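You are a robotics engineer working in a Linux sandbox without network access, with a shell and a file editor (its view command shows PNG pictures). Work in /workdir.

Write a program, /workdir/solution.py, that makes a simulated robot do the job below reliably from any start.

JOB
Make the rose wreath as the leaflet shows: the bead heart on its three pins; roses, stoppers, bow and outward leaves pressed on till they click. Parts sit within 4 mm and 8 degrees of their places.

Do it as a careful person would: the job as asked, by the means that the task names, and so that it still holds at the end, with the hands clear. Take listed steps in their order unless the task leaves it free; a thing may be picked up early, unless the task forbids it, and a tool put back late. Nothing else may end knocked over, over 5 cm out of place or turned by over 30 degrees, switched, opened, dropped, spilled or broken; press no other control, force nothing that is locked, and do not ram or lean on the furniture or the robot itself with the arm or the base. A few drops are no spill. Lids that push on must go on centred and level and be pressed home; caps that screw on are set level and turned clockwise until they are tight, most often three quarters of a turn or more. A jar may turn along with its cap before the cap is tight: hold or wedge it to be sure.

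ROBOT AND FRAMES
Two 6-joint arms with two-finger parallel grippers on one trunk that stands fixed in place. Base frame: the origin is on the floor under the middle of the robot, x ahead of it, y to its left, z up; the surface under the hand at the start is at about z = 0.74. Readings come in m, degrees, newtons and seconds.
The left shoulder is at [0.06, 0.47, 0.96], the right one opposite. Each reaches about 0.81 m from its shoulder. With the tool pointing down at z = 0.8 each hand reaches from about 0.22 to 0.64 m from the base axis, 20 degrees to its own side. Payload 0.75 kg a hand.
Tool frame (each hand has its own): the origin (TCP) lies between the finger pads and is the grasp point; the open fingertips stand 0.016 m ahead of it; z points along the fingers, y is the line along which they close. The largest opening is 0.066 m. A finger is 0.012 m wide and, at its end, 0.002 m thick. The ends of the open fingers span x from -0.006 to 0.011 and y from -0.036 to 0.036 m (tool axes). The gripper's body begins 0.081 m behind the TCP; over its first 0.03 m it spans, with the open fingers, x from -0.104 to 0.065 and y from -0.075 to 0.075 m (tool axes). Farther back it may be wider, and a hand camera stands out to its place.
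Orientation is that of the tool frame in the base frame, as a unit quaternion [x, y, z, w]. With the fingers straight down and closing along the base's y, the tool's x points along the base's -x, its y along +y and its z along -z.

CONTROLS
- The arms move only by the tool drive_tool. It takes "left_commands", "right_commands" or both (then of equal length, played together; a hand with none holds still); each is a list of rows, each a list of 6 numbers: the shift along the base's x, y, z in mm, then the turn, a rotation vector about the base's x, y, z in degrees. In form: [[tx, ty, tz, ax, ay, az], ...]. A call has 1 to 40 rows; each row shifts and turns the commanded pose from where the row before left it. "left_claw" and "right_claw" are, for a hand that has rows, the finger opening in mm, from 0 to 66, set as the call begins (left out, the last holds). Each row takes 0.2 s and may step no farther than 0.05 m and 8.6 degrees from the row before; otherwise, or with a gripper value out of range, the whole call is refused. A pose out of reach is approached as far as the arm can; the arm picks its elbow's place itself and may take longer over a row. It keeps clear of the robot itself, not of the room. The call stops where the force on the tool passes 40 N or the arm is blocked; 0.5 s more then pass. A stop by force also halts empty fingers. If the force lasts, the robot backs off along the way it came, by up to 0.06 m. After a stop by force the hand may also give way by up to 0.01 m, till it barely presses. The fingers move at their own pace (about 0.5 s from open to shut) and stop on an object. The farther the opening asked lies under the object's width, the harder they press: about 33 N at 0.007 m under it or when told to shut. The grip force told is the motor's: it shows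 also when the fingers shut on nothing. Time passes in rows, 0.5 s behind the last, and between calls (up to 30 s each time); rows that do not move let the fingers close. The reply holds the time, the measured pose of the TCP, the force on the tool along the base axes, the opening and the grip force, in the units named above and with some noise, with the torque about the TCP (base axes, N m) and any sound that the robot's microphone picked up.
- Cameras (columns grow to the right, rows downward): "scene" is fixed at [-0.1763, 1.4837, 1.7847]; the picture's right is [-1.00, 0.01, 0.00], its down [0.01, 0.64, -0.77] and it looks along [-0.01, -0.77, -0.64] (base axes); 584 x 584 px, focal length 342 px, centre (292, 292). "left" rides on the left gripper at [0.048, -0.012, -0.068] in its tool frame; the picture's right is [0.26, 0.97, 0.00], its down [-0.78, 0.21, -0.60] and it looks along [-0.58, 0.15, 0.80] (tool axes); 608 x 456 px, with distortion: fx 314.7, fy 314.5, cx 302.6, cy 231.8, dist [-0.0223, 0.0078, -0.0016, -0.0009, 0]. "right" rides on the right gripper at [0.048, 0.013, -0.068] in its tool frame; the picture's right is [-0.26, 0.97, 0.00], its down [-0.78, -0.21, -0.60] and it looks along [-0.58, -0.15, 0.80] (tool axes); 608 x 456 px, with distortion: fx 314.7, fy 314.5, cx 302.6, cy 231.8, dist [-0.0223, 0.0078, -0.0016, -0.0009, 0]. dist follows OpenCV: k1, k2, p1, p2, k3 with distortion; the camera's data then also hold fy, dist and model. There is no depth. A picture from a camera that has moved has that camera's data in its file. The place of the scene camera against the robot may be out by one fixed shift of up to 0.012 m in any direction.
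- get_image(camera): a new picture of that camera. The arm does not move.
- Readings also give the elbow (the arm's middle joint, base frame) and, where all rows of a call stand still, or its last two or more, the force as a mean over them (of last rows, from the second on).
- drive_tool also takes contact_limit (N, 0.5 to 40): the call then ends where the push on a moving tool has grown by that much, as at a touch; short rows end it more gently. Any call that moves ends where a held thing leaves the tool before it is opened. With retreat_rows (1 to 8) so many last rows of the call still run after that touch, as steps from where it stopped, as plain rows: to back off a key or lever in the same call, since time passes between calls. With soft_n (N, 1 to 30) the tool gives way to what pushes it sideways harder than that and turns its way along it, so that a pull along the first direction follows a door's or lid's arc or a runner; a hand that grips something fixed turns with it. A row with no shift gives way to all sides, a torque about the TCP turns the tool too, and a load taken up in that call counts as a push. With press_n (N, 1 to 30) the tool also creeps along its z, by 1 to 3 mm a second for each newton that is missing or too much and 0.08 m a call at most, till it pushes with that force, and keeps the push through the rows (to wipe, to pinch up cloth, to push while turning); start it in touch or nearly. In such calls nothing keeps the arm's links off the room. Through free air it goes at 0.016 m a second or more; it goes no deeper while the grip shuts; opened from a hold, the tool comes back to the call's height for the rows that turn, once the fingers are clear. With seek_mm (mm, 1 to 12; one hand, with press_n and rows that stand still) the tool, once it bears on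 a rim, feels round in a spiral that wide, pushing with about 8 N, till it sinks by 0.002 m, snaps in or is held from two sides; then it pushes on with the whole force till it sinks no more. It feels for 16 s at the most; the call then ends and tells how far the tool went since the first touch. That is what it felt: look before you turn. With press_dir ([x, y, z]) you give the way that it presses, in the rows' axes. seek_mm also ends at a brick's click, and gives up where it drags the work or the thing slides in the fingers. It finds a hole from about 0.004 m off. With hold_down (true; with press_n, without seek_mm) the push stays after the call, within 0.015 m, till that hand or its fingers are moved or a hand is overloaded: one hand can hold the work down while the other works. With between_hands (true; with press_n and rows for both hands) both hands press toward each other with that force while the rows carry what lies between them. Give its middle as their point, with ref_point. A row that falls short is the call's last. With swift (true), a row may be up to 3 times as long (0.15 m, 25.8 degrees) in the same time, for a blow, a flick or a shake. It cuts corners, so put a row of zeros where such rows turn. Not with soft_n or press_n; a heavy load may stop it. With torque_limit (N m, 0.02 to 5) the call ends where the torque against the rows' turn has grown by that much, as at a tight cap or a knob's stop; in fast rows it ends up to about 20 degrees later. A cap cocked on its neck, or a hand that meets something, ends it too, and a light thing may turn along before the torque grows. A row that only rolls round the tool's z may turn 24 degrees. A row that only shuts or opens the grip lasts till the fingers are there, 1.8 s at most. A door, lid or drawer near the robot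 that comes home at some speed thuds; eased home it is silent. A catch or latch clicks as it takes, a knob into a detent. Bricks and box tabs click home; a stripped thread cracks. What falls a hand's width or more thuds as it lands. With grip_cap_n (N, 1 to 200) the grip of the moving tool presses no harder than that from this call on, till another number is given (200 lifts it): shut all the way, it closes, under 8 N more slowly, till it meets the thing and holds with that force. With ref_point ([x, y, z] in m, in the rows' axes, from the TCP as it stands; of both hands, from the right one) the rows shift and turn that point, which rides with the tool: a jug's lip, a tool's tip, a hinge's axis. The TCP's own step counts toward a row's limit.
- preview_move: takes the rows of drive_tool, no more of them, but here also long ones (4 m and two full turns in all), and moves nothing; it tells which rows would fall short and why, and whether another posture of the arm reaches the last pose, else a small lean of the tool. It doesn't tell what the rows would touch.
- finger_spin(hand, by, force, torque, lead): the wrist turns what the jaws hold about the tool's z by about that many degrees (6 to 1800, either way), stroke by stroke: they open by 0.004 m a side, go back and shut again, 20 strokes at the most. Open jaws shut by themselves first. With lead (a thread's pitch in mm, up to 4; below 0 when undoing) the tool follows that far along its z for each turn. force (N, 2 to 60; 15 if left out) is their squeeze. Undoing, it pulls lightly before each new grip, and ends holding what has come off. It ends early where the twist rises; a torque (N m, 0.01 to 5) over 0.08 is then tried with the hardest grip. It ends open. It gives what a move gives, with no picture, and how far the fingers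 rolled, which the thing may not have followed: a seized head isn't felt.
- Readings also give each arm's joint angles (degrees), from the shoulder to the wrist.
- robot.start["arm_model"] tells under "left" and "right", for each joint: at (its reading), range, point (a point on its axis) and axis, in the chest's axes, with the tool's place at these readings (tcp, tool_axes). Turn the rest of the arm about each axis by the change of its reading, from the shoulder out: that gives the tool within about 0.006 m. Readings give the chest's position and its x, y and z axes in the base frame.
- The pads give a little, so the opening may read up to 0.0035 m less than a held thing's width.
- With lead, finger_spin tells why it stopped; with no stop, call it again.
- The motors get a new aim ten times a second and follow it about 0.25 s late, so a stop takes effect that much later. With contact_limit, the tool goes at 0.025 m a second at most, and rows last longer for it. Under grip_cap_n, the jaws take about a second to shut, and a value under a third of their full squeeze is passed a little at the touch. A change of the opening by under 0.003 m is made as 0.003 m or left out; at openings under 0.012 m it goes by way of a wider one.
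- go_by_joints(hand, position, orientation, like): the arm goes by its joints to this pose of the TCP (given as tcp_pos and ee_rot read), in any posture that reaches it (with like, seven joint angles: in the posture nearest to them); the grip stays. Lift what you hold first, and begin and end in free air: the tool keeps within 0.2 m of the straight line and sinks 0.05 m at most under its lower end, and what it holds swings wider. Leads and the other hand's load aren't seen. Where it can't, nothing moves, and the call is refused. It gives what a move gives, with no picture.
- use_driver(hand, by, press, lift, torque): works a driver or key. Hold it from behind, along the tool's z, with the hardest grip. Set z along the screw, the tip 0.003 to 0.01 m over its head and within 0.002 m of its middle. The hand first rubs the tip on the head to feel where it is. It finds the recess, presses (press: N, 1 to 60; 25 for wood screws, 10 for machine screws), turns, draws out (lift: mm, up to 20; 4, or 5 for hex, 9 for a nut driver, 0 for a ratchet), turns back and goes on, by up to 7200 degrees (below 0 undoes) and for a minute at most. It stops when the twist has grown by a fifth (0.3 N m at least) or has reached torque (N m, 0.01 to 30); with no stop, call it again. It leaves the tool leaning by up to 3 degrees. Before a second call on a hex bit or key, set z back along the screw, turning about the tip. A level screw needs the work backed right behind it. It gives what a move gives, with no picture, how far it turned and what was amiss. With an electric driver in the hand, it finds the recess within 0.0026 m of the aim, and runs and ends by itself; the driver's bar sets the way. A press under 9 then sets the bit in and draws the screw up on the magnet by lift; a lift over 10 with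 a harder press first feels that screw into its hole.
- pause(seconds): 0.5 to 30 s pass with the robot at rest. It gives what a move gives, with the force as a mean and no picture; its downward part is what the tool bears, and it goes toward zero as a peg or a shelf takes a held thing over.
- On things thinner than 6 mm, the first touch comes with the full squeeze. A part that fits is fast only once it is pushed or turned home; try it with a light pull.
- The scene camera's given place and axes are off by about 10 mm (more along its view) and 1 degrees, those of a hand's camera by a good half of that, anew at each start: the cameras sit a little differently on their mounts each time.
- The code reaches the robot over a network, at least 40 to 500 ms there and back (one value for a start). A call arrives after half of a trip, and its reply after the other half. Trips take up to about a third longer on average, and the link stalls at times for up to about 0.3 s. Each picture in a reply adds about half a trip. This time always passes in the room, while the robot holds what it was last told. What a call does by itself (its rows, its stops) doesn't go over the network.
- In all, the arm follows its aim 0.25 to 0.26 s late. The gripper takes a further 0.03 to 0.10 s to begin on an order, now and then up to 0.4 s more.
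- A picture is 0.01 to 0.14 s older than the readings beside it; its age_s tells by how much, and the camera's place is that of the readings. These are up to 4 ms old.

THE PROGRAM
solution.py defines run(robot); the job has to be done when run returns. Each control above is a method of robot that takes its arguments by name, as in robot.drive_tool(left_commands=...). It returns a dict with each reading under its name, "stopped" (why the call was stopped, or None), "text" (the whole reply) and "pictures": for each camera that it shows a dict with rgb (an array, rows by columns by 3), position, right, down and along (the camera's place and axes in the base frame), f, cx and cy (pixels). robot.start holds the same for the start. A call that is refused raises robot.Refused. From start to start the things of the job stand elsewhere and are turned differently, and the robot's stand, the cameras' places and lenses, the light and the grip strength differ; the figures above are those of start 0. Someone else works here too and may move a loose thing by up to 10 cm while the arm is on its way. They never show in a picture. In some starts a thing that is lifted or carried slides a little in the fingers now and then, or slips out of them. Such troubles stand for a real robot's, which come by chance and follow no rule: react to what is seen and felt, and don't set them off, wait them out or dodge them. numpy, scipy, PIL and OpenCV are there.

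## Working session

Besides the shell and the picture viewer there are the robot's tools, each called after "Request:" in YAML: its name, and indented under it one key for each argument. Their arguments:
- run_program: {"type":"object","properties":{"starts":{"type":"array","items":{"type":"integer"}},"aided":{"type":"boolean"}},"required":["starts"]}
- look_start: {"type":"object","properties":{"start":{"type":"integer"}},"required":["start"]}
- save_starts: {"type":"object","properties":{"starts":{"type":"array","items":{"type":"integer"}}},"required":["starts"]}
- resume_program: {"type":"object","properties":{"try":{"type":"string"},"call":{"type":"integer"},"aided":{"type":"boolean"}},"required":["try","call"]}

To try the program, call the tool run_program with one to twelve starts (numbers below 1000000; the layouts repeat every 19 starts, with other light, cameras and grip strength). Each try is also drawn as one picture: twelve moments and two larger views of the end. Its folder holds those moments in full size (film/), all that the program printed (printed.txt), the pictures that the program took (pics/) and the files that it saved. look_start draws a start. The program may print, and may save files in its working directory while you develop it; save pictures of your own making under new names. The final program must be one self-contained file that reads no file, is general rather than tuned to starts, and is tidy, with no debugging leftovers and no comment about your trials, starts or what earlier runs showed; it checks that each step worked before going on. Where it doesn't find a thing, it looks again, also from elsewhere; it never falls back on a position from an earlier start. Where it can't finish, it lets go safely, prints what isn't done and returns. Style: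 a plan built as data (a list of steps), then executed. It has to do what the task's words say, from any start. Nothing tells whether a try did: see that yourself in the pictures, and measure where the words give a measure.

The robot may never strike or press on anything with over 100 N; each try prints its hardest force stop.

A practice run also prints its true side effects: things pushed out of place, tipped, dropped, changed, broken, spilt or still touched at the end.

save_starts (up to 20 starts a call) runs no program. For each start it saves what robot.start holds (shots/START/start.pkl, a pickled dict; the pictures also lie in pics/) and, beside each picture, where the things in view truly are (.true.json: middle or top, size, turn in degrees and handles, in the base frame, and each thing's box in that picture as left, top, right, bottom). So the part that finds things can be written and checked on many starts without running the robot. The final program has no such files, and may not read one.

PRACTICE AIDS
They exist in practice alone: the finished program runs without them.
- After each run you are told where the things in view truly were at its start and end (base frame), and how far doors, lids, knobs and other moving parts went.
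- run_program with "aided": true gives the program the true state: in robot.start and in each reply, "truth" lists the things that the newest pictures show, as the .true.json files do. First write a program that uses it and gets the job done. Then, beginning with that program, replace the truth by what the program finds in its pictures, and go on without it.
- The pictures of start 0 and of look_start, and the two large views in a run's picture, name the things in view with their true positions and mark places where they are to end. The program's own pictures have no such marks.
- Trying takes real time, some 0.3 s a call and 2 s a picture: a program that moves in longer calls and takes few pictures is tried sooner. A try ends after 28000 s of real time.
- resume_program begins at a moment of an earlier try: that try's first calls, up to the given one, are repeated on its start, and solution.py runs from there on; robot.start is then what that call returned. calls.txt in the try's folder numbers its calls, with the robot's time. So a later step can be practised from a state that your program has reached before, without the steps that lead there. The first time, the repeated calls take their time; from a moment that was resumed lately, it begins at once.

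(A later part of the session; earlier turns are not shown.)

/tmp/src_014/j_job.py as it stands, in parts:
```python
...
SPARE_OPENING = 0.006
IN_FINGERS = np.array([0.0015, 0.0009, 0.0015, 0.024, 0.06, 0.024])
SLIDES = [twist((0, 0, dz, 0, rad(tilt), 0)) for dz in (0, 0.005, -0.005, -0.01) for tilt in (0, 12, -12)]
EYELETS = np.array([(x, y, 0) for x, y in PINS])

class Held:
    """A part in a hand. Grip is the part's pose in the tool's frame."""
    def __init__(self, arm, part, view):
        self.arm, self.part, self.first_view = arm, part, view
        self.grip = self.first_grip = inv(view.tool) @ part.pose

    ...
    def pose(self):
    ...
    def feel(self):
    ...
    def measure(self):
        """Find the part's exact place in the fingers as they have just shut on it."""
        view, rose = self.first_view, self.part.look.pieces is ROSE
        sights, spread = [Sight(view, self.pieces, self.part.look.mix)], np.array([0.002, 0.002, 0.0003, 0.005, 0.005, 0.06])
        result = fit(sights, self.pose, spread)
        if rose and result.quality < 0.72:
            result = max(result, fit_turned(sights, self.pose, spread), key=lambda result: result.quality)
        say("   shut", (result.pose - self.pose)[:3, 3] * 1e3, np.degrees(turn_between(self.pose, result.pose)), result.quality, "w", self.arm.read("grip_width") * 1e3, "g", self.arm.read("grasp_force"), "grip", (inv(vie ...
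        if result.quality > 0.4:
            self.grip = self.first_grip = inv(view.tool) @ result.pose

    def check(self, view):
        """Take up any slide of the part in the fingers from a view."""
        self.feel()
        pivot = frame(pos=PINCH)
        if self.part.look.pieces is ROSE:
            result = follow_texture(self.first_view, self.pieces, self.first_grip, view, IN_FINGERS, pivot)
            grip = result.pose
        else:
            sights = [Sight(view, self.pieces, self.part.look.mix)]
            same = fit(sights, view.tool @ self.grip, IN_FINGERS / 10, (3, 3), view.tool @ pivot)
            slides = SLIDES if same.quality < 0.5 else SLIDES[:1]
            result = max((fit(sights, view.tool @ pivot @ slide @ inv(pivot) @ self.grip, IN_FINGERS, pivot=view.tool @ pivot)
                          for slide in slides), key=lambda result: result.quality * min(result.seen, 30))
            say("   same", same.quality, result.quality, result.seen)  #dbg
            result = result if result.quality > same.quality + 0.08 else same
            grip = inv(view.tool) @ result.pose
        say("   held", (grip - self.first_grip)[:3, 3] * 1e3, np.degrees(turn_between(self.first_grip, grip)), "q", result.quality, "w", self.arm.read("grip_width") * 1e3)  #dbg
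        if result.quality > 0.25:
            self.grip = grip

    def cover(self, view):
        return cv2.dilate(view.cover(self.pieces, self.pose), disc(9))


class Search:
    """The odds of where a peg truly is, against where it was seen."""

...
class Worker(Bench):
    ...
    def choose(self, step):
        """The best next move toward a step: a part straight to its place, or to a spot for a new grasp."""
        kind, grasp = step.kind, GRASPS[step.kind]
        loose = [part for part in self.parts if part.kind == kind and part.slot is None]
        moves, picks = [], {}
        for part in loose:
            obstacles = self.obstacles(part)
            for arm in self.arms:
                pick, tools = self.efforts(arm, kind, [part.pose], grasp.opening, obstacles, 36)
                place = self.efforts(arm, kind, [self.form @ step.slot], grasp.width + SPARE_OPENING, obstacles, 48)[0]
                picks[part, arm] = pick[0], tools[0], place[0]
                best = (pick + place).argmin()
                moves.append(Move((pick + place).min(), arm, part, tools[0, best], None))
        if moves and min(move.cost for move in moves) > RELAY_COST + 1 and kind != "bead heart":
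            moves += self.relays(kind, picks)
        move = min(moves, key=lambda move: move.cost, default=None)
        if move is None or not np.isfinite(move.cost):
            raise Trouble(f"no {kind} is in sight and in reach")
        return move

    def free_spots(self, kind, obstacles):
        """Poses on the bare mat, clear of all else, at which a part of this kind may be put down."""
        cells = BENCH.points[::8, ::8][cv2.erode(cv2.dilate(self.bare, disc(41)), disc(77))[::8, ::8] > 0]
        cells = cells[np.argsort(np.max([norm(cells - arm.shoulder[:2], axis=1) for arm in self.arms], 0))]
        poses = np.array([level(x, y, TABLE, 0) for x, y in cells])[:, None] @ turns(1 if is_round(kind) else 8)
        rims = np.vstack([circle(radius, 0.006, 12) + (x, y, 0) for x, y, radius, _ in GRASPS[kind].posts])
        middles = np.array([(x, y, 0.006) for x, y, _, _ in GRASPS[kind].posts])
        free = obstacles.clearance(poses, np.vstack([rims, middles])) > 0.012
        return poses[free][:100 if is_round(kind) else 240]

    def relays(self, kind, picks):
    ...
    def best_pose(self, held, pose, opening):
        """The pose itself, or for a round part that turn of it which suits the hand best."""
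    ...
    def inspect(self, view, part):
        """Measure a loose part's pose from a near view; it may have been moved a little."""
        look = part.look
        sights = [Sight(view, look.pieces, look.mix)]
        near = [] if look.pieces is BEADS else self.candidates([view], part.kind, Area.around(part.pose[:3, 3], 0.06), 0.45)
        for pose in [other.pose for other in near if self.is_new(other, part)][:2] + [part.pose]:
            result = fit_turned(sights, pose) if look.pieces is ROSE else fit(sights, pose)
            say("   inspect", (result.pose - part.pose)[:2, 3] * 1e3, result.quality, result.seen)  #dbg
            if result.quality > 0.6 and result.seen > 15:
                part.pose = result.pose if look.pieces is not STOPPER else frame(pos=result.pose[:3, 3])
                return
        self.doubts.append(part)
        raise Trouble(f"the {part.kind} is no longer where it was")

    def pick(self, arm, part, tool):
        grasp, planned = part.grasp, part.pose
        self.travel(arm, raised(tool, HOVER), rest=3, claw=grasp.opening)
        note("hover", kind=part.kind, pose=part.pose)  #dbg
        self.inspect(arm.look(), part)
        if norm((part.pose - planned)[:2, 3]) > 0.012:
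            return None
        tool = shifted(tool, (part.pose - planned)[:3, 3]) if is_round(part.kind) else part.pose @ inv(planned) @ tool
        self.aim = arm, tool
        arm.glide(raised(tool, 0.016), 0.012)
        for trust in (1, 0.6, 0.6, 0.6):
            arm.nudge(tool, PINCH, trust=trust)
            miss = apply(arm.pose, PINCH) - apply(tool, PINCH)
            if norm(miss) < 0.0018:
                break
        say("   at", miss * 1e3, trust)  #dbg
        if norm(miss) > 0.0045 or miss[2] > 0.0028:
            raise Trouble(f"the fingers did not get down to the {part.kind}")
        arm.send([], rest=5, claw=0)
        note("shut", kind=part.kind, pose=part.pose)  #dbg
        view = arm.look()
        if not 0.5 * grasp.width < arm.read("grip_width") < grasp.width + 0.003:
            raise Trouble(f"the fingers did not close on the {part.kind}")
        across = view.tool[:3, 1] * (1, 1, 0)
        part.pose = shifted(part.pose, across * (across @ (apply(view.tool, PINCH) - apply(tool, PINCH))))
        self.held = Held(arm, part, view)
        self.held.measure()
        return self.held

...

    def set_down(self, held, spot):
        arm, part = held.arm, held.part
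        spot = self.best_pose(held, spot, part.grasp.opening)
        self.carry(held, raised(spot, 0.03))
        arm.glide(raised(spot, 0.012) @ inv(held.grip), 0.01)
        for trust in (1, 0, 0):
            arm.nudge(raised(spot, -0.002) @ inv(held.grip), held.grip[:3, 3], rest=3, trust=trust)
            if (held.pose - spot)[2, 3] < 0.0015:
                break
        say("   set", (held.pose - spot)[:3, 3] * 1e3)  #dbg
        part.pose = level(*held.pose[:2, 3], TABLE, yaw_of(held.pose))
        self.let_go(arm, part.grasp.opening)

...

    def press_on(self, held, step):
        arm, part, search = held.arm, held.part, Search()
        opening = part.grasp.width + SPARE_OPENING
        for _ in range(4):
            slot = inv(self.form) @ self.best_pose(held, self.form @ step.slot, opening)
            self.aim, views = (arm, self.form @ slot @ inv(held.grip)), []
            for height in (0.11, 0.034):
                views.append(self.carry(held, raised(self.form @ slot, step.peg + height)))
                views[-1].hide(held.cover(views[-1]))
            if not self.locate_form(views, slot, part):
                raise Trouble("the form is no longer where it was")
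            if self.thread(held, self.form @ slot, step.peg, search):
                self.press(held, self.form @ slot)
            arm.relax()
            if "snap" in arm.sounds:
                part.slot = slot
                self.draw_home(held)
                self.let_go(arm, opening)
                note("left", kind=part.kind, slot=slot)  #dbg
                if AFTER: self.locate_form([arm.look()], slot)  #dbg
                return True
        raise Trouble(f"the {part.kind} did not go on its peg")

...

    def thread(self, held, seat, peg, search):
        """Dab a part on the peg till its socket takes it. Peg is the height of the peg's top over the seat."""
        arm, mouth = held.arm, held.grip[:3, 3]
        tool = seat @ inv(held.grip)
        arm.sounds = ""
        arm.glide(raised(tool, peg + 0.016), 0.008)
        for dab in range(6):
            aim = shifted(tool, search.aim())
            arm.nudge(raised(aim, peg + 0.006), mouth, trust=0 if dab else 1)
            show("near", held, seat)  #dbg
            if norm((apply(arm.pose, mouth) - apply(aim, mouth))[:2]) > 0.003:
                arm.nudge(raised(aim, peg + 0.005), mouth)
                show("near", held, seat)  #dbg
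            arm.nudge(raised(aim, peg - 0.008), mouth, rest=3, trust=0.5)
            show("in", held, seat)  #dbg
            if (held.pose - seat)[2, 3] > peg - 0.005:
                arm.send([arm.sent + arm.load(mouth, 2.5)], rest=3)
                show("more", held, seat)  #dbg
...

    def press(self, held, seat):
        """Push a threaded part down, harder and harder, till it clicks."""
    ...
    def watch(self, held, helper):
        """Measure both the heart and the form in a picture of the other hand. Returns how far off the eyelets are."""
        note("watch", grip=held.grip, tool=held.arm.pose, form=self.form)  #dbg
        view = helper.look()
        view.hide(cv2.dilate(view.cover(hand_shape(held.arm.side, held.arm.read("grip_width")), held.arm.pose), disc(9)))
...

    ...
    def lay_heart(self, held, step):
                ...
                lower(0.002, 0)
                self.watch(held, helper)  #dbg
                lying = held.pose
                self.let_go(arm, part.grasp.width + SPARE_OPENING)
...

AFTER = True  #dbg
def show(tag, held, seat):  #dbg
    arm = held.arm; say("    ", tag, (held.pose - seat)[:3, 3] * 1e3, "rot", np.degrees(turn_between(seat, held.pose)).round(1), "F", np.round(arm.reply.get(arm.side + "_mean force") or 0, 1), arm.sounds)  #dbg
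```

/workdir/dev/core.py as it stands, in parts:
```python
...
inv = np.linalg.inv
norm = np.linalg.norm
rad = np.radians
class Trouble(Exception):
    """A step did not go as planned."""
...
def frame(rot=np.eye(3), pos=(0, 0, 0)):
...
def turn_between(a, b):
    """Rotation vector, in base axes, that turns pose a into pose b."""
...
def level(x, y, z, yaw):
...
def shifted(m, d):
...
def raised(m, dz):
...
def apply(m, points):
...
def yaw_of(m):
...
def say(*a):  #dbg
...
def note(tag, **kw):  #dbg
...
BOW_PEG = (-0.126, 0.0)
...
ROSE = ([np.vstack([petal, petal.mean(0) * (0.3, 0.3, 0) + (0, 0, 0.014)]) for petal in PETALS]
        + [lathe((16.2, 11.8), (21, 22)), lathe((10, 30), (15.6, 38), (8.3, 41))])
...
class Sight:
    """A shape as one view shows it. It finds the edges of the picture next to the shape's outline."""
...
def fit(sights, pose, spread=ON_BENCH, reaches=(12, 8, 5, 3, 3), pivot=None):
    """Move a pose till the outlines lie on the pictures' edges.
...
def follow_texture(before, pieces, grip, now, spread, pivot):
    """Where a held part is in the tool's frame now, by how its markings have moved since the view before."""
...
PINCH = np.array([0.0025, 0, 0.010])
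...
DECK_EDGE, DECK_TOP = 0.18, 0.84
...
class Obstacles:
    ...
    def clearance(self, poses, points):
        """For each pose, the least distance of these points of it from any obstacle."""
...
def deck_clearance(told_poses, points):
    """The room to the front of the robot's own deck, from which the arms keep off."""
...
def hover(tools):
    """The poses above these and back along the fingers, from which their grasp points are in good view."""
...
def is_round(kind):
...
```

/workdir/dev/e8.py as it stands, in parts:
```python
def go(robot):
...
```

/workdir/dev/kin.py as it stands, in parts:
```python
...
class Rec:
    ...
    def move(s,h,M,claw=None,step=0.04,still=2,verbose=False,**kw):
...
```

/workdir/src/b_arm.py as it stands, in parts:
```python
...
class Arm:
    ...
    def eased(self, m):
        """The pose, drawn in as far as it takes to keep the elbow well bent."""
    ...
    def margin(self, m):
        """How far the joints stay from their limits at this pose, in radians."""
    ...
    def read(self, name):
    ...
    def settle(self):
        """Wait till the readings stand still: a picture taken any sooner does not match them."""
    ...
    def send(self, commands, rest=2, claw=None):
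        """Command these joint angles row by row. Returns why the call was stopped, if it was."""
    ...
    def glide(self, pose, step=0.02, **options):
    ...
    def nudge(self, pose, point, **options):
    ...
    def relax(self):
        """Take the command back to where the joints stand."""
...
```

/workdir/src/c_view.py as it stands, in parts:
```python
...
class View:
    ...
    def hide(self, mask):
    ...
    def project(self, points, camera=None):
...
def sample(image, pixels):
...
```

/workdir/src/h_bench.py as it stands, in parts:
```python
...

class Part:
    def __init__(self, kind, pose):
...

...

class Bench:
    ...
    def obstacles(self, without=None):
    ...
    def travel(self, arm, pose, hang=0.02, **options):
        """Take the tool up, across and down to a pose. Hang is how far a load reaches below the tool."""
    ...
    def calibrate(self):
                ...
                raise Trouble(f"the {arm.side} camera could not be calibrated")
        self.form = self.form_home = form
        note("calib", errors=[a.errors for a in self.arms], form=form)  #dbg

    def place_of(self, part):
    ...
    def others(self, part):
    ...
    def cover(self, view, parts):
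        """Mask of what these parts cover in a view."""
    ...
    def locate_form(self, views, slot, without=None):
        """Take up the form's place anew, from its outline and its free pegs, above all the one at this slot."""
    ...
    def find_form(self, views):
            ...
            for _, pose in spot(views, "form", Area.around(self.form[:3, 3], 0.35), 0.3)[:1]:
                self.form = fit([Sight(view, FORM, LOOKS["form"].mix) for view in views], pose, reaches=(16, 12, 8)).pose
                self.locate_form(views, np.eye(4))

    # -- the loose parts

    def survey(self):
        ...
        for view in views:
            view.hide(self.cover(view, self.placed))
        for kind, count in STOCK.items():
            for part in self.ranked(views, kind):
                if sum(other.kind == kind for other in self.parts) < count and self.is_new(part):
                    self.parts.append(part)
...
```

```bash
cd /workdir && cat > /tmp/ed.py <<'E'
def sub(path,old,new,count=1):
    s=open(path).read();assert s.count(old)>=1,(path,old);assert count!=1 or s.count(old)==1,(path,old,s.count(old))
    open(path,'w').write(s.replace(old,new))
def between(path,a,b,new):
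    s=open(path).read();assert s.count(a)==1,(a,s.count(a));i=s.index(a);j=s.index(b,i+1)
    open(path,'w').write(s[:i]+new+s[j:])
E
python3 - <<'E'
import sys;sys.path.insert(0,'/tmp')
from ed import *
J='src/j_job.py'
between(J,'IN_FINGERS = ','EYELETS = ','''SLIDING = np.array([0.0002, 0.0002, 0.002, 0.001, 0.001, 0.001])
TIPPING = np.array([0.0005, 0.0002, 0.002, 0.005, 0.1, 0.03])
ON_PEG = np.array([0.001, 0.001, 0.0005, 0.005, 0.005, 0.2])
''')
between(J,'    def check(self, view):','    def cover(self, view):','''    def check(self, view):
        """Take up from a view how far the part has slid or tipped in the fingers."""
        self.feel()
        up = self.first_grip[:3, 2]
        ahead = np.cross((0, 1, 0), up)
        pivot = frame(np.c_[ahead, np.cross(up, ahead), up], apply(self.first_grip, (0, 0, self.part.grasp.height)))
        slid, tipped = (self.refit(view, pivot, spread) for spread in (SLIDING, TIPPING))
        result = tipped if tipped.quality > slid.quality + 0.15 else slid
        say("   held", (inv(pivot) @ result.pose @ inv(self.first_grip) @ pivot)[:3, 3] * 1e3, np.degrees(turn_between(self.first_grip, result.pose)), "q", result.quality, tipped.quality, result.seen, "w", self.arm.read("grip_width") * 1e3)  #dbg
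        if result.quality > 0.3:
            self.grip = result.pose

    def refit(self, view, pivot, spread):
        if self.part.look.pieces is ROSE:
            return follow_texture(self.first_view, self.pieces, self.first_grip, view, spread, pivot)
        sights = [Sight(view, self.pieces, self.part.look.mix)]
        tries = [(fit(sights, view.tool @ raised(self.first_grip, 0) @ frame(pos=(0, 0, slide)), spread, (8, 5, 3, 3),
                      view.tool @ pivot), abs(slide)) for slide in (0, -0.005, 0.005, -0.01)]
        best = max(tries, key=lambda pair: pair[0].quality - 30 * pair[1])[0]
        return best._replace(pose=inv(view.tool) @ best.pose)

    def under_deck(self, pose):
        """How far the part would have to come out from this pose to be clear of the robot's deck."""
        return max(DECK_EDGE + 0.005 - apply(pose, np.vstack(self.pieces))[:, 0].min(), 0)

'''.replace('raised(self.first_grip, 0)','self.first_grip'))
sub(J,'''[0.002, 0.002, 0.0003, 0.005, 0.005, 0.06])
        result = fit(sights, self.pose, spread)
''','''[0.002, 0.002, 0.0003, 0.005, 0.005, 0.06])
        result = fit(sights, self.pose, spread)
''')
sub(J,'''        if move is None or not np.isfinite(move.cost):
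''','''        if move is None or not np.isfinite(move.cost):
            self.doubts += loose
''')
sub(J,'''        look = part.look
        sights = [Sight(view, look.pieces, look.mix)]
''','''        view.hide(self.cover(view, self.placed))
        look = part.look
        sights = [Sight(view, look.pieces, look.mix)]
''')
between(J,'    def pick(self, arm, part, tool):','    def set_down(','''    def reach_down(self, arm, tool):
        """Bring the open fingers from above exactly to a pose."""
        arm.glide(raised(tool, 0.016), 0.012)
        for trust in (1, 0.6, 0.6, 0.6):
            arm.nudge(tool, PINCH, trust=trust)
            miss = apply(arm.pose, PINCH) - apply(tool, PINCH)
            if norm(miss) < 0.0018:
                break
        say("   at", miss * 1e3, trust)  #dbg
        return norm(miss) < 0.0045 and miss[2] < 0.0028

    def pick(self, arm, part, tool):
        grasp, planned = part.grasp, part.pose
        self.travel(arm, hover(tool), claw=grasp.opening)
        note("hover", kind=part.kind, pose=part.pose)  #dbg
        self.inspect(arm.look(), part)
        if norm((part.pose - planned)[:2, 3]) > 0.012:
            return None
        tool = shifted(tool, (part.pose - planned)[:3, 3]) if is_round(part.kind) else part.pose @ inv(planned) @ tool
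        self.aim = arm, tool
        if not self.reach_down(arm, tool):
            raise Trouble(f"the fingers did not get down to the {part.kind}")
        arm.send([], rest=4, claw=0)
        note("shut", kind=part.kind, pose=part.pose)  #dbg
        view = arm.look()
        if not 0.5 * grasp.width < arm.read("grip_width") < grasp.width + 0.003:
            raise Trouble(f"the fingers did not close on the {part.kind}")
        across = view.tool[:3, 1] * (1, 1, 0)
        part.pose = shifted(part.pose, across * (across @ (apply(view.tool, PINCH) - apply(tool, PINCH))))
        held = self.held = Held(arm, part, view)
        held.measure()
        if held.under_deck(held.pose):
            arm.glide(shifted(arm.pose, (held.under_deck(held.pose) + 0.003, 0, 0.01)), 0.005)
        return held

    def let_go(self, arm, opening):
        arm.relax()
        arm.send([], rest=3, claw=opening)
        self.held = None
        arm.glide(hover(arm.pose), 0.012)

    def carry(self, held, pose):
        hang = (held.arm.pose - held.pose)[2, 3]
        self.travel(held.arm, pose @ inv(held.grip), hang=max(hang - 0.005, 0.02))
        note("carried", kind=held.part.kind, grip=held.grip)  #dbg
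        view = held.arm.look()
        held.check(view)
        view.hide(held.cover(view))
        return view

''')
between(J,'    def press_on(self, held, step):','    def thread(self','''    def lookout(self, held, seat, height):
        """Where to hold a part above its seat, so that the camera sees the seat past the part and the fingers."""
        arm, view = held.arm, held.first_view
        covered = view.cover(held.pieces, view.tool @ held.grip) | view.fingers
        room = cv2.distanceTransform(np.pad(1 - covered, 1), cv2.DIST_L2, 3)

        def merit(pose):
            pixel = view.project([raised(seat, 0.01)[:3, 3]], pose @ inv(held.grip) @ arm.mount)
            return min(sample(room, pixel)[0], 50) - 30 * norm((pose - seat)[:2, 3]) / height - 1e4 * held.under_deck(pose)

        shifts = itertools.product(np.linspace(-0.6, 0.6, 9), np.linspace(-0.6, 0.6, 9), [1])
        return max((arm.eased(shifted(seat, np.multiply(shift, height)) @ inv(held.grip)) @ held.grip for shift in shifts), key=merit)

    def press_on(self, held, step):
        arm, part, search = held.arm, held.part, Search()
        opening = part.grasp.width + SPARE_OPENING
        for _ in range(3):
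            slot = inv(self.form) @ self.best_pose(held, self.form @ step.slot, opening)
            self.aim = arm, self.form @ slot @ inv(held.grip)
            views = [self.carry(held, self.lookout(held, self.form @ slot, step.peg + height)) for height in (0.1, 0.038)]
            if not self.locate_form(views, slot, part):
                raise Trouble("the form is no longer where it was")
            if self.thread(held, self.form @ slot, step.peg, search):
                self.press(held, self.form @ slot)
            arm.relax()
            if "snap" in arm.sounds:
                part.slot = slot
                if is_round(part.kind):
                    self.draw_home(held)
                tool = arm.pose
                self.let_go(arm, opening)
                if not is_round(part.kind):
                    self.straighten(arm, part, tool)
                return True
        raise Trouble(f"the {part.kind} did not go on its peg")

    def draw_home(self, held):
        """Pressing makes the form creep. Draw it toward its home by the part that has just clicked on."""
        arm, start = held.arm, held.pose
        back = (self.form_home @ held.part.slot - start)[:3, 3] * (1, 1, 0)
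        if norm(back) > 0.004:
            goal = shifted(arm.pose, back * (min(norm(back), 0.012) + 0.004) / norm(back))
            if arm.margin(goal) > 0.15:
                arm.glide(goal, 0.004, rest=3)
                self.form = shifted(self.form, (held.pose - start)[:3, 3] * (1, 1, 0))
                say("   drawn", back * 1e3, (held.pose - start)[:3, 3] * 1e3)  #dbg

    def straighten(self, arm, part, tool):
        """Check which way a part points on its peg, and turn it right. Tool is the pose at which it was let go."""
        opening = part.grasp.width + SPARE_OPENING
        for _ in range(4):
            arm.send([], claw=0.066)
            note("left", kind=part.kind, slot=part.slot)  #dbg
            view = arm.look()
            self.locate_form([view], part.slot)
            seat = self.place_of(part)
            result = fit([Sight(view, part.look.pieces, part.look.mix, self.cover(view, self.others(part)))], seat, ON_PEG)
            turn = yaw_of(inv(result.pose) @ seat)
            say("   points", np.degrees(turn), (result.pose - seat)[:3, 3] * 1e3, "q", result.quality, result.seen)  #dbg
            if abs(turn) < rad(3) or result.quality < 0.45:
                return
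            arm.send([], claw=opening)
            if self.reach_down(arm, tool):
                arm.send([], rest=5, claw=0)
                arm.glide(result.pose @ level(0, 0, 0, turn) @ inv(result.pose) @ arm.pose, rest=3)
                tool = arm.pose
            self.let_go(arm, opening)

''')
sub(J,'''        note("watch", grip=held.grip, tool=held.arm.pose, form=self.form)  #dbg
''','''        held.arm.settle()
        note("watch", grip=held.grip, tool=held.arm.pose, form=self.form)  #dbg
''')
sub(J,'''                self.watch(held, helper)  #dbg
''','')
sub(J,'AFTER = True  #dbg\n','')
H='src/h_bench.py'
sub(H,'''        self.form = self.form_home = form
''','''        self.form, self.form_home = form, home_for(form)
''')
sub(H,'''reaches=(16, 12, 8)).pose
                self.locate_form(views, np.eye(4))
''','''reaches=(16, 12, 8)).pose
                self.locate_form(views, np.eye(4))
        if norm((self.form - self.form_home)[:3, 3]) > 0.045:
            self.form_home = home_for(self.form)
''')
sub(H,'''class Part:''','''def home_for(form):
    """Where the form is to be kept: where it stands, but with room for the bow's tails in front of the robot's deck."""
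    return shifted(form, (max(DECK_EDGE + 0.055 - apply(form, (*BOW_PEG, 0))[0], 0), 0, 0))


class Part:''')
sub(J,'''        free = obstacles.clearance(poses, np.vstack([rims, middles])) > 0.012
''','''        free = obstacles.clearance(poses, np.vstack([rims, middles])) > 0.012
        free &= deck_clearance(poses, rims) > 0.012
''')
E
grep -n "rest=3" src/*.py | cut -c1-140
```

```text
src/h_bench.py:95:                self.travel(arm, there, rest=3, claw=0.066)
src/h_bench.py:107:            self.travel(arm, tool_pose((x, y / 2, 1.03), 0, rad(lean)), rest=3)
src/h_bench.py:178:                self.travel(arm, pose, rest=3, claw=0.066)
src/j_job.py:224:        arm.send([], rest=3, claw=opening)
src/j_job.py:243:            arm.nudge(raised(spot, -0.002) @ inv(held.grip), held.grip[:3, 3], rest=3, trust=trust)
src/j_job.py:295:                arm.glide(goal, 0.004, rest=3)
src/j_job.py:316:                arm.glide(result.pose @ level(0, 0, 0, turn) @ inv(result.pose) @ arm.pose, rest=3)
src/j_job.py:333:            arm.nudge(raised(aim, peg - 0.008), mouth, rest=3, trust=0.5)
src/j_job.py:336:                arm.send([arm.sent + arm.load(mouth, 2.5)], rest=3)
src/j_job.py:353:            if "snap" in arm.sounds or arm.send(np.linspace(arm.sent, base + arm.load(mouth, force), 3)[1:], rest=3):
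src/j_job.py:390:            arm.nudge(goal, apply(held.grip, EYELETS.mean(0)), rest=3, trust=trust)
src/j_job.py:394:        self.travel(arm, raised(self.form @ step.slot, 0.07) @ inv(held.grip), hang=0.05, rest=3)
src/j_job.py:445:                arm.glide(raised(tool, 0.002), 0.008, rest=3)
```

```bash
cd /workdir && ls src dev runs | head -150 && wc -l src/*.py
```

```text
dev:
__pycache__
an1.py
an10.py
an11.py
an12.py
an13.py
an14.py
an15.py
an16.py
an17.py
an18.py
an19.py
an2.py
an20.py
an21.py
an22.py
an23.py
an24.py
an25.py
an26.py
an27.py
an28.py
an29.py
an3.py
an30.py
an31.py
an32.py
an33.py
an34.py
an35.py
an36.py
an37.py
an38.py
an39.py
an4.py
an40.py
an41.py
an42.py
an43.py
an44.py
an45.py
an46.py
an47.py
an48.py
an49.py
an5.py
an50.py
an51.py
an52.py
an53.py
an6.py
an7.py
an8.py
an9.py
ba1.pkl
ba1.py
ba2.pkl
ba2.py
beads0.pkl
beads1.pkl
bow1.pkl
brief.py
build.py
core.py
e3.py
e4.py
e5.py
e6.py
e7.py
e8.py
e9.py
form1.pkl
gen.py
kin.py
leaf1.pkl
learn.py
lg.py
rec.py
rose0.pkl
rose1.pkl
rose2.pkl
simplan.py
small.pkl
views.pkl
x.py

runs:
002_start1
003_start0
004_start3
004_start7
005_start10
005_start15
005_start2
005_start5
006_start15
006_start2
006_start5
007_start2
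007_start5
008_start2
008_start5
009_start0
009_start3
009_start6
010_start2
010_start3
011_start0
011_start2
011_start3
011_start4
012_start0
013_start2
014_start1
014_start11
014_start16
014_start19
014_start8
014_start9
015_start11
016_start9

src:
a_base.py
b_arm.py
c_view.py
d_calib.py
e_shapes.py
f_find.py
g_room.py
h_bench.py
j_job.py
p_plan.py
   86 src/a_base.py
  167 src/b_arm.py
  113 src/c_view.py
  113 src/d_calib.py
   74 src/e_shapes.py
  183 src/f_find.py
  141 src/g_room.py
  240 src/h_bench.py
  469 src/j_job.py
   15 src/p_plan.py
 1601 total
```

```bash
cd /workdir && cat src/a_base.py src/b_arm.py
```

```text
import contextlib
import functools
import itertools
from collections import namedtuple

import cv2
import numpy as np
from scipy.ndimage import map_coordinates
from scipy.optimize import least_squares
from scipy.spatial import ConvexHull
from scipy.spatial.transform import Rotation

TABLE = 0.74
HANDS = ("left", "right")
inv = np.linalg.inv
norm = np.linalg.norm
rad = np.radians


class Trouble(Exception):
    """A step did not go as planned."""


# ---------------------------------------------------------------- poses

def rot_about(axis, angle):
    i, j = (axis + 1) % 3, (axis + 2) % 3
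    m = np.zeros(np.shape(angle) + (3, 3))
    m[..., axis, axis] = 1
    m[..., i, i] = m[..., j, j] = np.cos(angle)
    m[..., j, i], m[..., i, j] = np.sin(angle), -np.sin(angle)
    return m


rot_x, rot_y, rot_z = (functools.partial(rot_about, axis) for axis in range(3))


def frame(rot=np.eye(3), pos=(0, 0, 0)):
    m = np.zeros(rot.shape[:-2] + (4, 4))
    m[..., :3, :3], m[..., :3, 3], m[..., 3, 3] = rot, pos, 1
    return m


def twist(v):
    """The pose with shift v[:3] and rotation vector v[3:]."""
    return frame(cv2.Rodrigues(np.array(v[3:6], float))[0], v[:3])


def turn_between(a, b):
    """Rotation vector, in base axes, that turns pose a into pose b."""
    return Rotation.from_matrix(b[:3, :3] @ a[:3, :3].T).as_rotvec()


def level(x, y, z, yaw):
    return frame(rot_z(yaw), (x, y, z))


def shifted(m, d):
    return frame(m[:3, :3], m[:3, 3] + d)


def raised(m, dz):
    return shifted(m, (0, 0, dz))


def apply(m, points):
    return np.asarray(points) @ m[:3, :3].T + m[:3, 3]


def yaw_of(m):
    return np.arctan2(m[1, 0] - m[0, 1], m[0, 0] + m[1, 1])


def tool_pose(pos, heading, lean, roll=0.0):
    """Fingers down, the camera looking along heading, the fingertips swung that way by lean and sideways by roll."""
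    return frame(rot_z(heading) @ rot_y(np.pi - lean) @ rot_x(roll), pos)


def circle(radius, z=0.0, n=24):
    a = np.arange(n) * 2 * np.pi / n
    return np.c_[radius * np.cos(a), radius * np.sin(a), np.full(n, z)]
def say(*a):  #dbg
    print(*[np.round(x, 2).tolist() if isinstance(x, (float, np.floating, np.ndarray)) else x for x in a])  #dbg
def note(tag, **kw):  #dbg
    if NOTES: NOTES[0](tag, **kw)  #dbg
NOTES = []  #dbg
# ---------------------------------------------------------------- arms

class Arm:
    """One arm: its kinematics, their calibration, and motion that allows for soft joints with friction.

    Joint vectors q are the motors' readings: pan, shoulder, elbow, roll, pitch, spin.
    Poses are true ones unless a name says otherwise."""

    UPPER, CRANK, FORE, HAND = np.hypot(0.3, 0.05955), np.arctan2(0.05955, 0.3), 0.3, 0.1997
    LOW, HIGH = rad([-170, -100, 22, -120, 7, -174]), rad([170, 70, 172, 120, 124, 174])
    PLAY = rad([0.21, 0.62, 0.42, 0.08, 0.04, 0.22])
    STIFFNESS = np.array([43, 265, 227, 10.4, 37, 10.4])
    LENS = {"left": (0.0475, -0.0126, -0.0678), "right": (0.0475, 0.0126, -0.0678)}

    def __init__(self, robot, side):
        self.robot, self.side, self.reply = robot, side, robot.start
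        model = robot.start["arm_model"][side]
        self.shoulder = np.array(robot.start["chest position"]) + model["point"][1]
        told = frame(Rotation.from_matrix(np.transpose(model["tool_axes"])).as_matrix(), robot.start[side + "_tcp_pos"])
        camera = camera_pose(robot.start["pictures"][side])
        self.told_mount = frame(told[:3, :3].T @ camera[:3, :3], self.LENS[side])
        self.camera_shift = (camera - told @ self.told_mount)[:3, 3]
        self.mat_colour = mat_colour(robot.start["pictures"][side]["rgb"])
        self.play, self.sent, self.sounds = np.zeros(6), self.joints, ""
        self.set_errors(np.zeros(18))

    def set_errors(self, errors):
        """Camera mount (6), joint zeros (6) and the place of the arm's foot (6)."""
        self.errors = errors
        self.mount = twist(np.r_[errors[:3], 0, 0, 0]) @ self.told_mount @ twist(np.r_[0, 0, 0, errors[3:6]])
        self.zeros = errors[6:12]
        self.foot = frame(pos=self.shoulder) @ twist(errors[12:]) @ frame(pos=-self.shoulder)

    def forward(self, q):
        """The pose that the motors tell at these joint angles."""
        upper = rot_z(q[..., 0]) @ rot_y(q[..., 1])
        fore = upper @ rot_y(q[..., 2])
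        tool = fore @ rot_z(q[..., 3]) @ rot_y(q[..., 4]) @ rot_z(q[..., 5])
        reach = upper @ [np.sin(self.CRANK), 0, np.cos(self.CRANK)] * self.UPPER + fore[..., 2] * self.FORE
        return frame(tool, self.shoulder + reach + tool[..., 2] * self.HAND)

    def inverse(self, m, least_bend=0.0):
        """Joint angles for a told pose or an array of them. Poses too far off are drawn in toward the shoulder."""
        x, y, z = np.moveaxis(m[..., :3, 3] - m[..., :3, 2] * self.HAND - self.shoulder, -1, 0)
        cosine = (x * x + y * y + z * z - self.UPPER ** 2 - self.FORE ** 2) / (2 * self.UPPER * self.FORE)
        bend = np.arccos(np.clip(cosine, -1, np.cos(least_bend)))
        pan = np.arctan2(y, x)
        slope = np.arctan2(np.hypot(x, y), z) + np.arctan2(self.UPPER * np.sin(bend), self.FORE + self.UPPER * np.cos(bend))
        along = np.stack([np.cos(pan) * np.sin(slope), np.sin(pan) * np.sin(slope), np.cos(slope)], -1)
        across = np.stack([-np.sin(pan), np.cos(pan), 0 * pan], -1)
        r = np.stack([np.cross(across, along), across, along], -2) @ m[..., :3, :3]
        return np.stack([pan, slope - bend - self.CRANK, bend + self.CRANK, np.arctan2(r[..., 1, 2], r[..., 0, 2]),
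                         np.arccos(np.clip(r[..., 2, 2], -1, 1)), np.arctan2(r[..., 2, 1], -r[..., 2, 0])], -1)

    def pose_at(self, q):
        return self.foot @ self.forward(q + self.zeros)

    def joints_for(self, m):
        return self.inverse(inv(self.foot) @ m, self.LOW[2] - self.CRANK - 0.001) - self.zeros

    def eased(self, m):
        """The pose, drawn in as far as it takes to keep the elbow well bent."""
        return self.foot @ self.forward(self.inverse(inv(self.foot) @ m, rad(26)))

    def margin(self, m):
        """How far the joints stay from their limits at this pose, in radians."""
        q = self.inverse(inv(self.foot) @ m) - self.zeros
        return np.minimum(q - self.LOW, self.HIGH - q).min(-1)

    def jacobian(self, q, point):
        """How a point that rides with the tool moves, and how the tool turns, with each joint."""
        here = self.pose_at(q)
        steps = [self.pose_at(q + d) for d in np.eye(6) * 1e-5]
        return np.array([np.r_[apply(m, point) - apply(here, point), turn_between(here, m)] for m in steps]).T / 1e-5

    def bearing(self, pos):
        return np.arctan2(pos[1] - self.shoulder[1], pos[0] - self.shoulder[0])

    def read(self, name):
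        return self.reply[f"{self.side}_{name}"]

    @property
    def joints(self):
        return self.inverse(frame(Rotation.from_quat(self.read("ee_rot")).as_matrix(), self.read("tcp_pos")))

    @property
    def pose(self):
        return self.pose_at(self.joints)

    def settle(self):
        """Wait till the readings stand still: a picture taken any sooner does not match them."""
        for _ in range(5):
            before = self.read("tcp_pos")
            self.send([], rest=1)
            if norm(np.subtract(self.read("tcp_pos"), before)) < 0.0004:
                break

    def look(self):
        self.settle()
        return View(self, self.robot.get_image(camera=self.side)["pictures"][self.side])

    def send(self, commands, rest=2, claw=None):
        """Command these joint angles row by row. Returns why the call was stopped, if it was."""
        rows, last = [], self.sent
        for q in commands:
            a, b = self.forward(last), self.forward(q)
            n = int(max(norm(b[:3, 3] - a[:3, 3]) / 0.045, norm(turn_between(a, b)) / rad(8), abs(q - last).max() / rad(12))) + 1
            poses = [self.forward(step) for step in np.linspace(last, q, n + 1)]
            rows += [np.r_[(b[:3, 3] - a[:3, 3]) * 1000, np.degrees(turn_between(a, b))].tolist() for a, b in zip(poses, poses[1:])]
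            last = q
        rows += [[0.0] * 6] * rest
        self.sent = last
        options = {} if claw is None else {self.side + "_claw": float(min(claw, 0.066) * 1000)}
        for first in range(0, len(rows), 40):
            self.reply = self.robot.drive_tool(**{self.side + "_commands": rows[first:first + 40]}, **options)
            self.sounds += str(self.reply.get("heard") or "")
            if self.reply["stopped"]:
                self.sent, self.play = self.joints, np.zeros(6)
                break
        return self.reply["stopped"]

    def follow(self, path, trust=1.0, **options):
        """Go through these joint angles, each joint led by its friction's play.

        Trust is how far the joints' readings tell where the last command lies: not at all while the tool presses."""
        at, commands = self.joints, []
        self.sent = self.sent + trust * (at + self.play - self.sent)
        for q in path:
            moves = abs(q - at) > rad(0.04)
            self.play, at = np.where(moves, np.sign(q - at) * self.PLAY, self.play), np.where(moves, q, at)
            commands.append(at + self.play)
        return self.send(commands, **options)

    def line(self, start, end, step):
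        """Joint angles along a straight line between two poses."""
        q0, q1 = self.joints_for(start), self.joints_for(end)
        n = int(max(norm(end[:3, 3] - start[:3, 3]) / step, abs(q1 - q0).max() / rad(7))) + 1
        return [self.joints_for(frame(self.pose_at(q0 + (q1 - q0) * t)[:3, :3], start[:3, 3] * (1 - t) + end[:3, 3] * t))
                for t in np.arange(1, n + 1) / n]

    def glide(self, pose, step=0.02, **options):
        return self.follow(self.line(self.pose, pose, step), **options)

    def steer(self, pose, point):
        """Joint angles that bring a point of the tool to where it is in this pose, with elbow and roll left alone."""
        q, used = self.joints, [0, 1, 4, 5]
        for _ in range(2):
            here = self.pose_at(q)
            miss = np.r_[apply(pose, point) - apply(here, point), turn_between(here, pose)[2]]
            q[used] += np.linalg.solve(self.jacobian(q, point)[np.ix_([0, 1, 2, 5], used)], miss)
        return q

    def nudge(self, pose, point, **options):
        q = self.steer(pose, point)
        rows = int(norm(apply(pose, point) - apply(self.pose, point)) / 0.005) + 1
        return self.follow(np.linspace(self.joints, q, rows + 1)[1:], **options)

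    def relax(self):
        """Take the command back to where the joints stand."""
        self.send([self.joints], rest=1)
        self.play = np.zeros(6)

    def load(self, point, force):
        """How far the commands have to lead the joints for this point of the tool to push down with a force."""
        return -force * self.jacobian(self.joints, point)[2] / self.STIFFNESS
```

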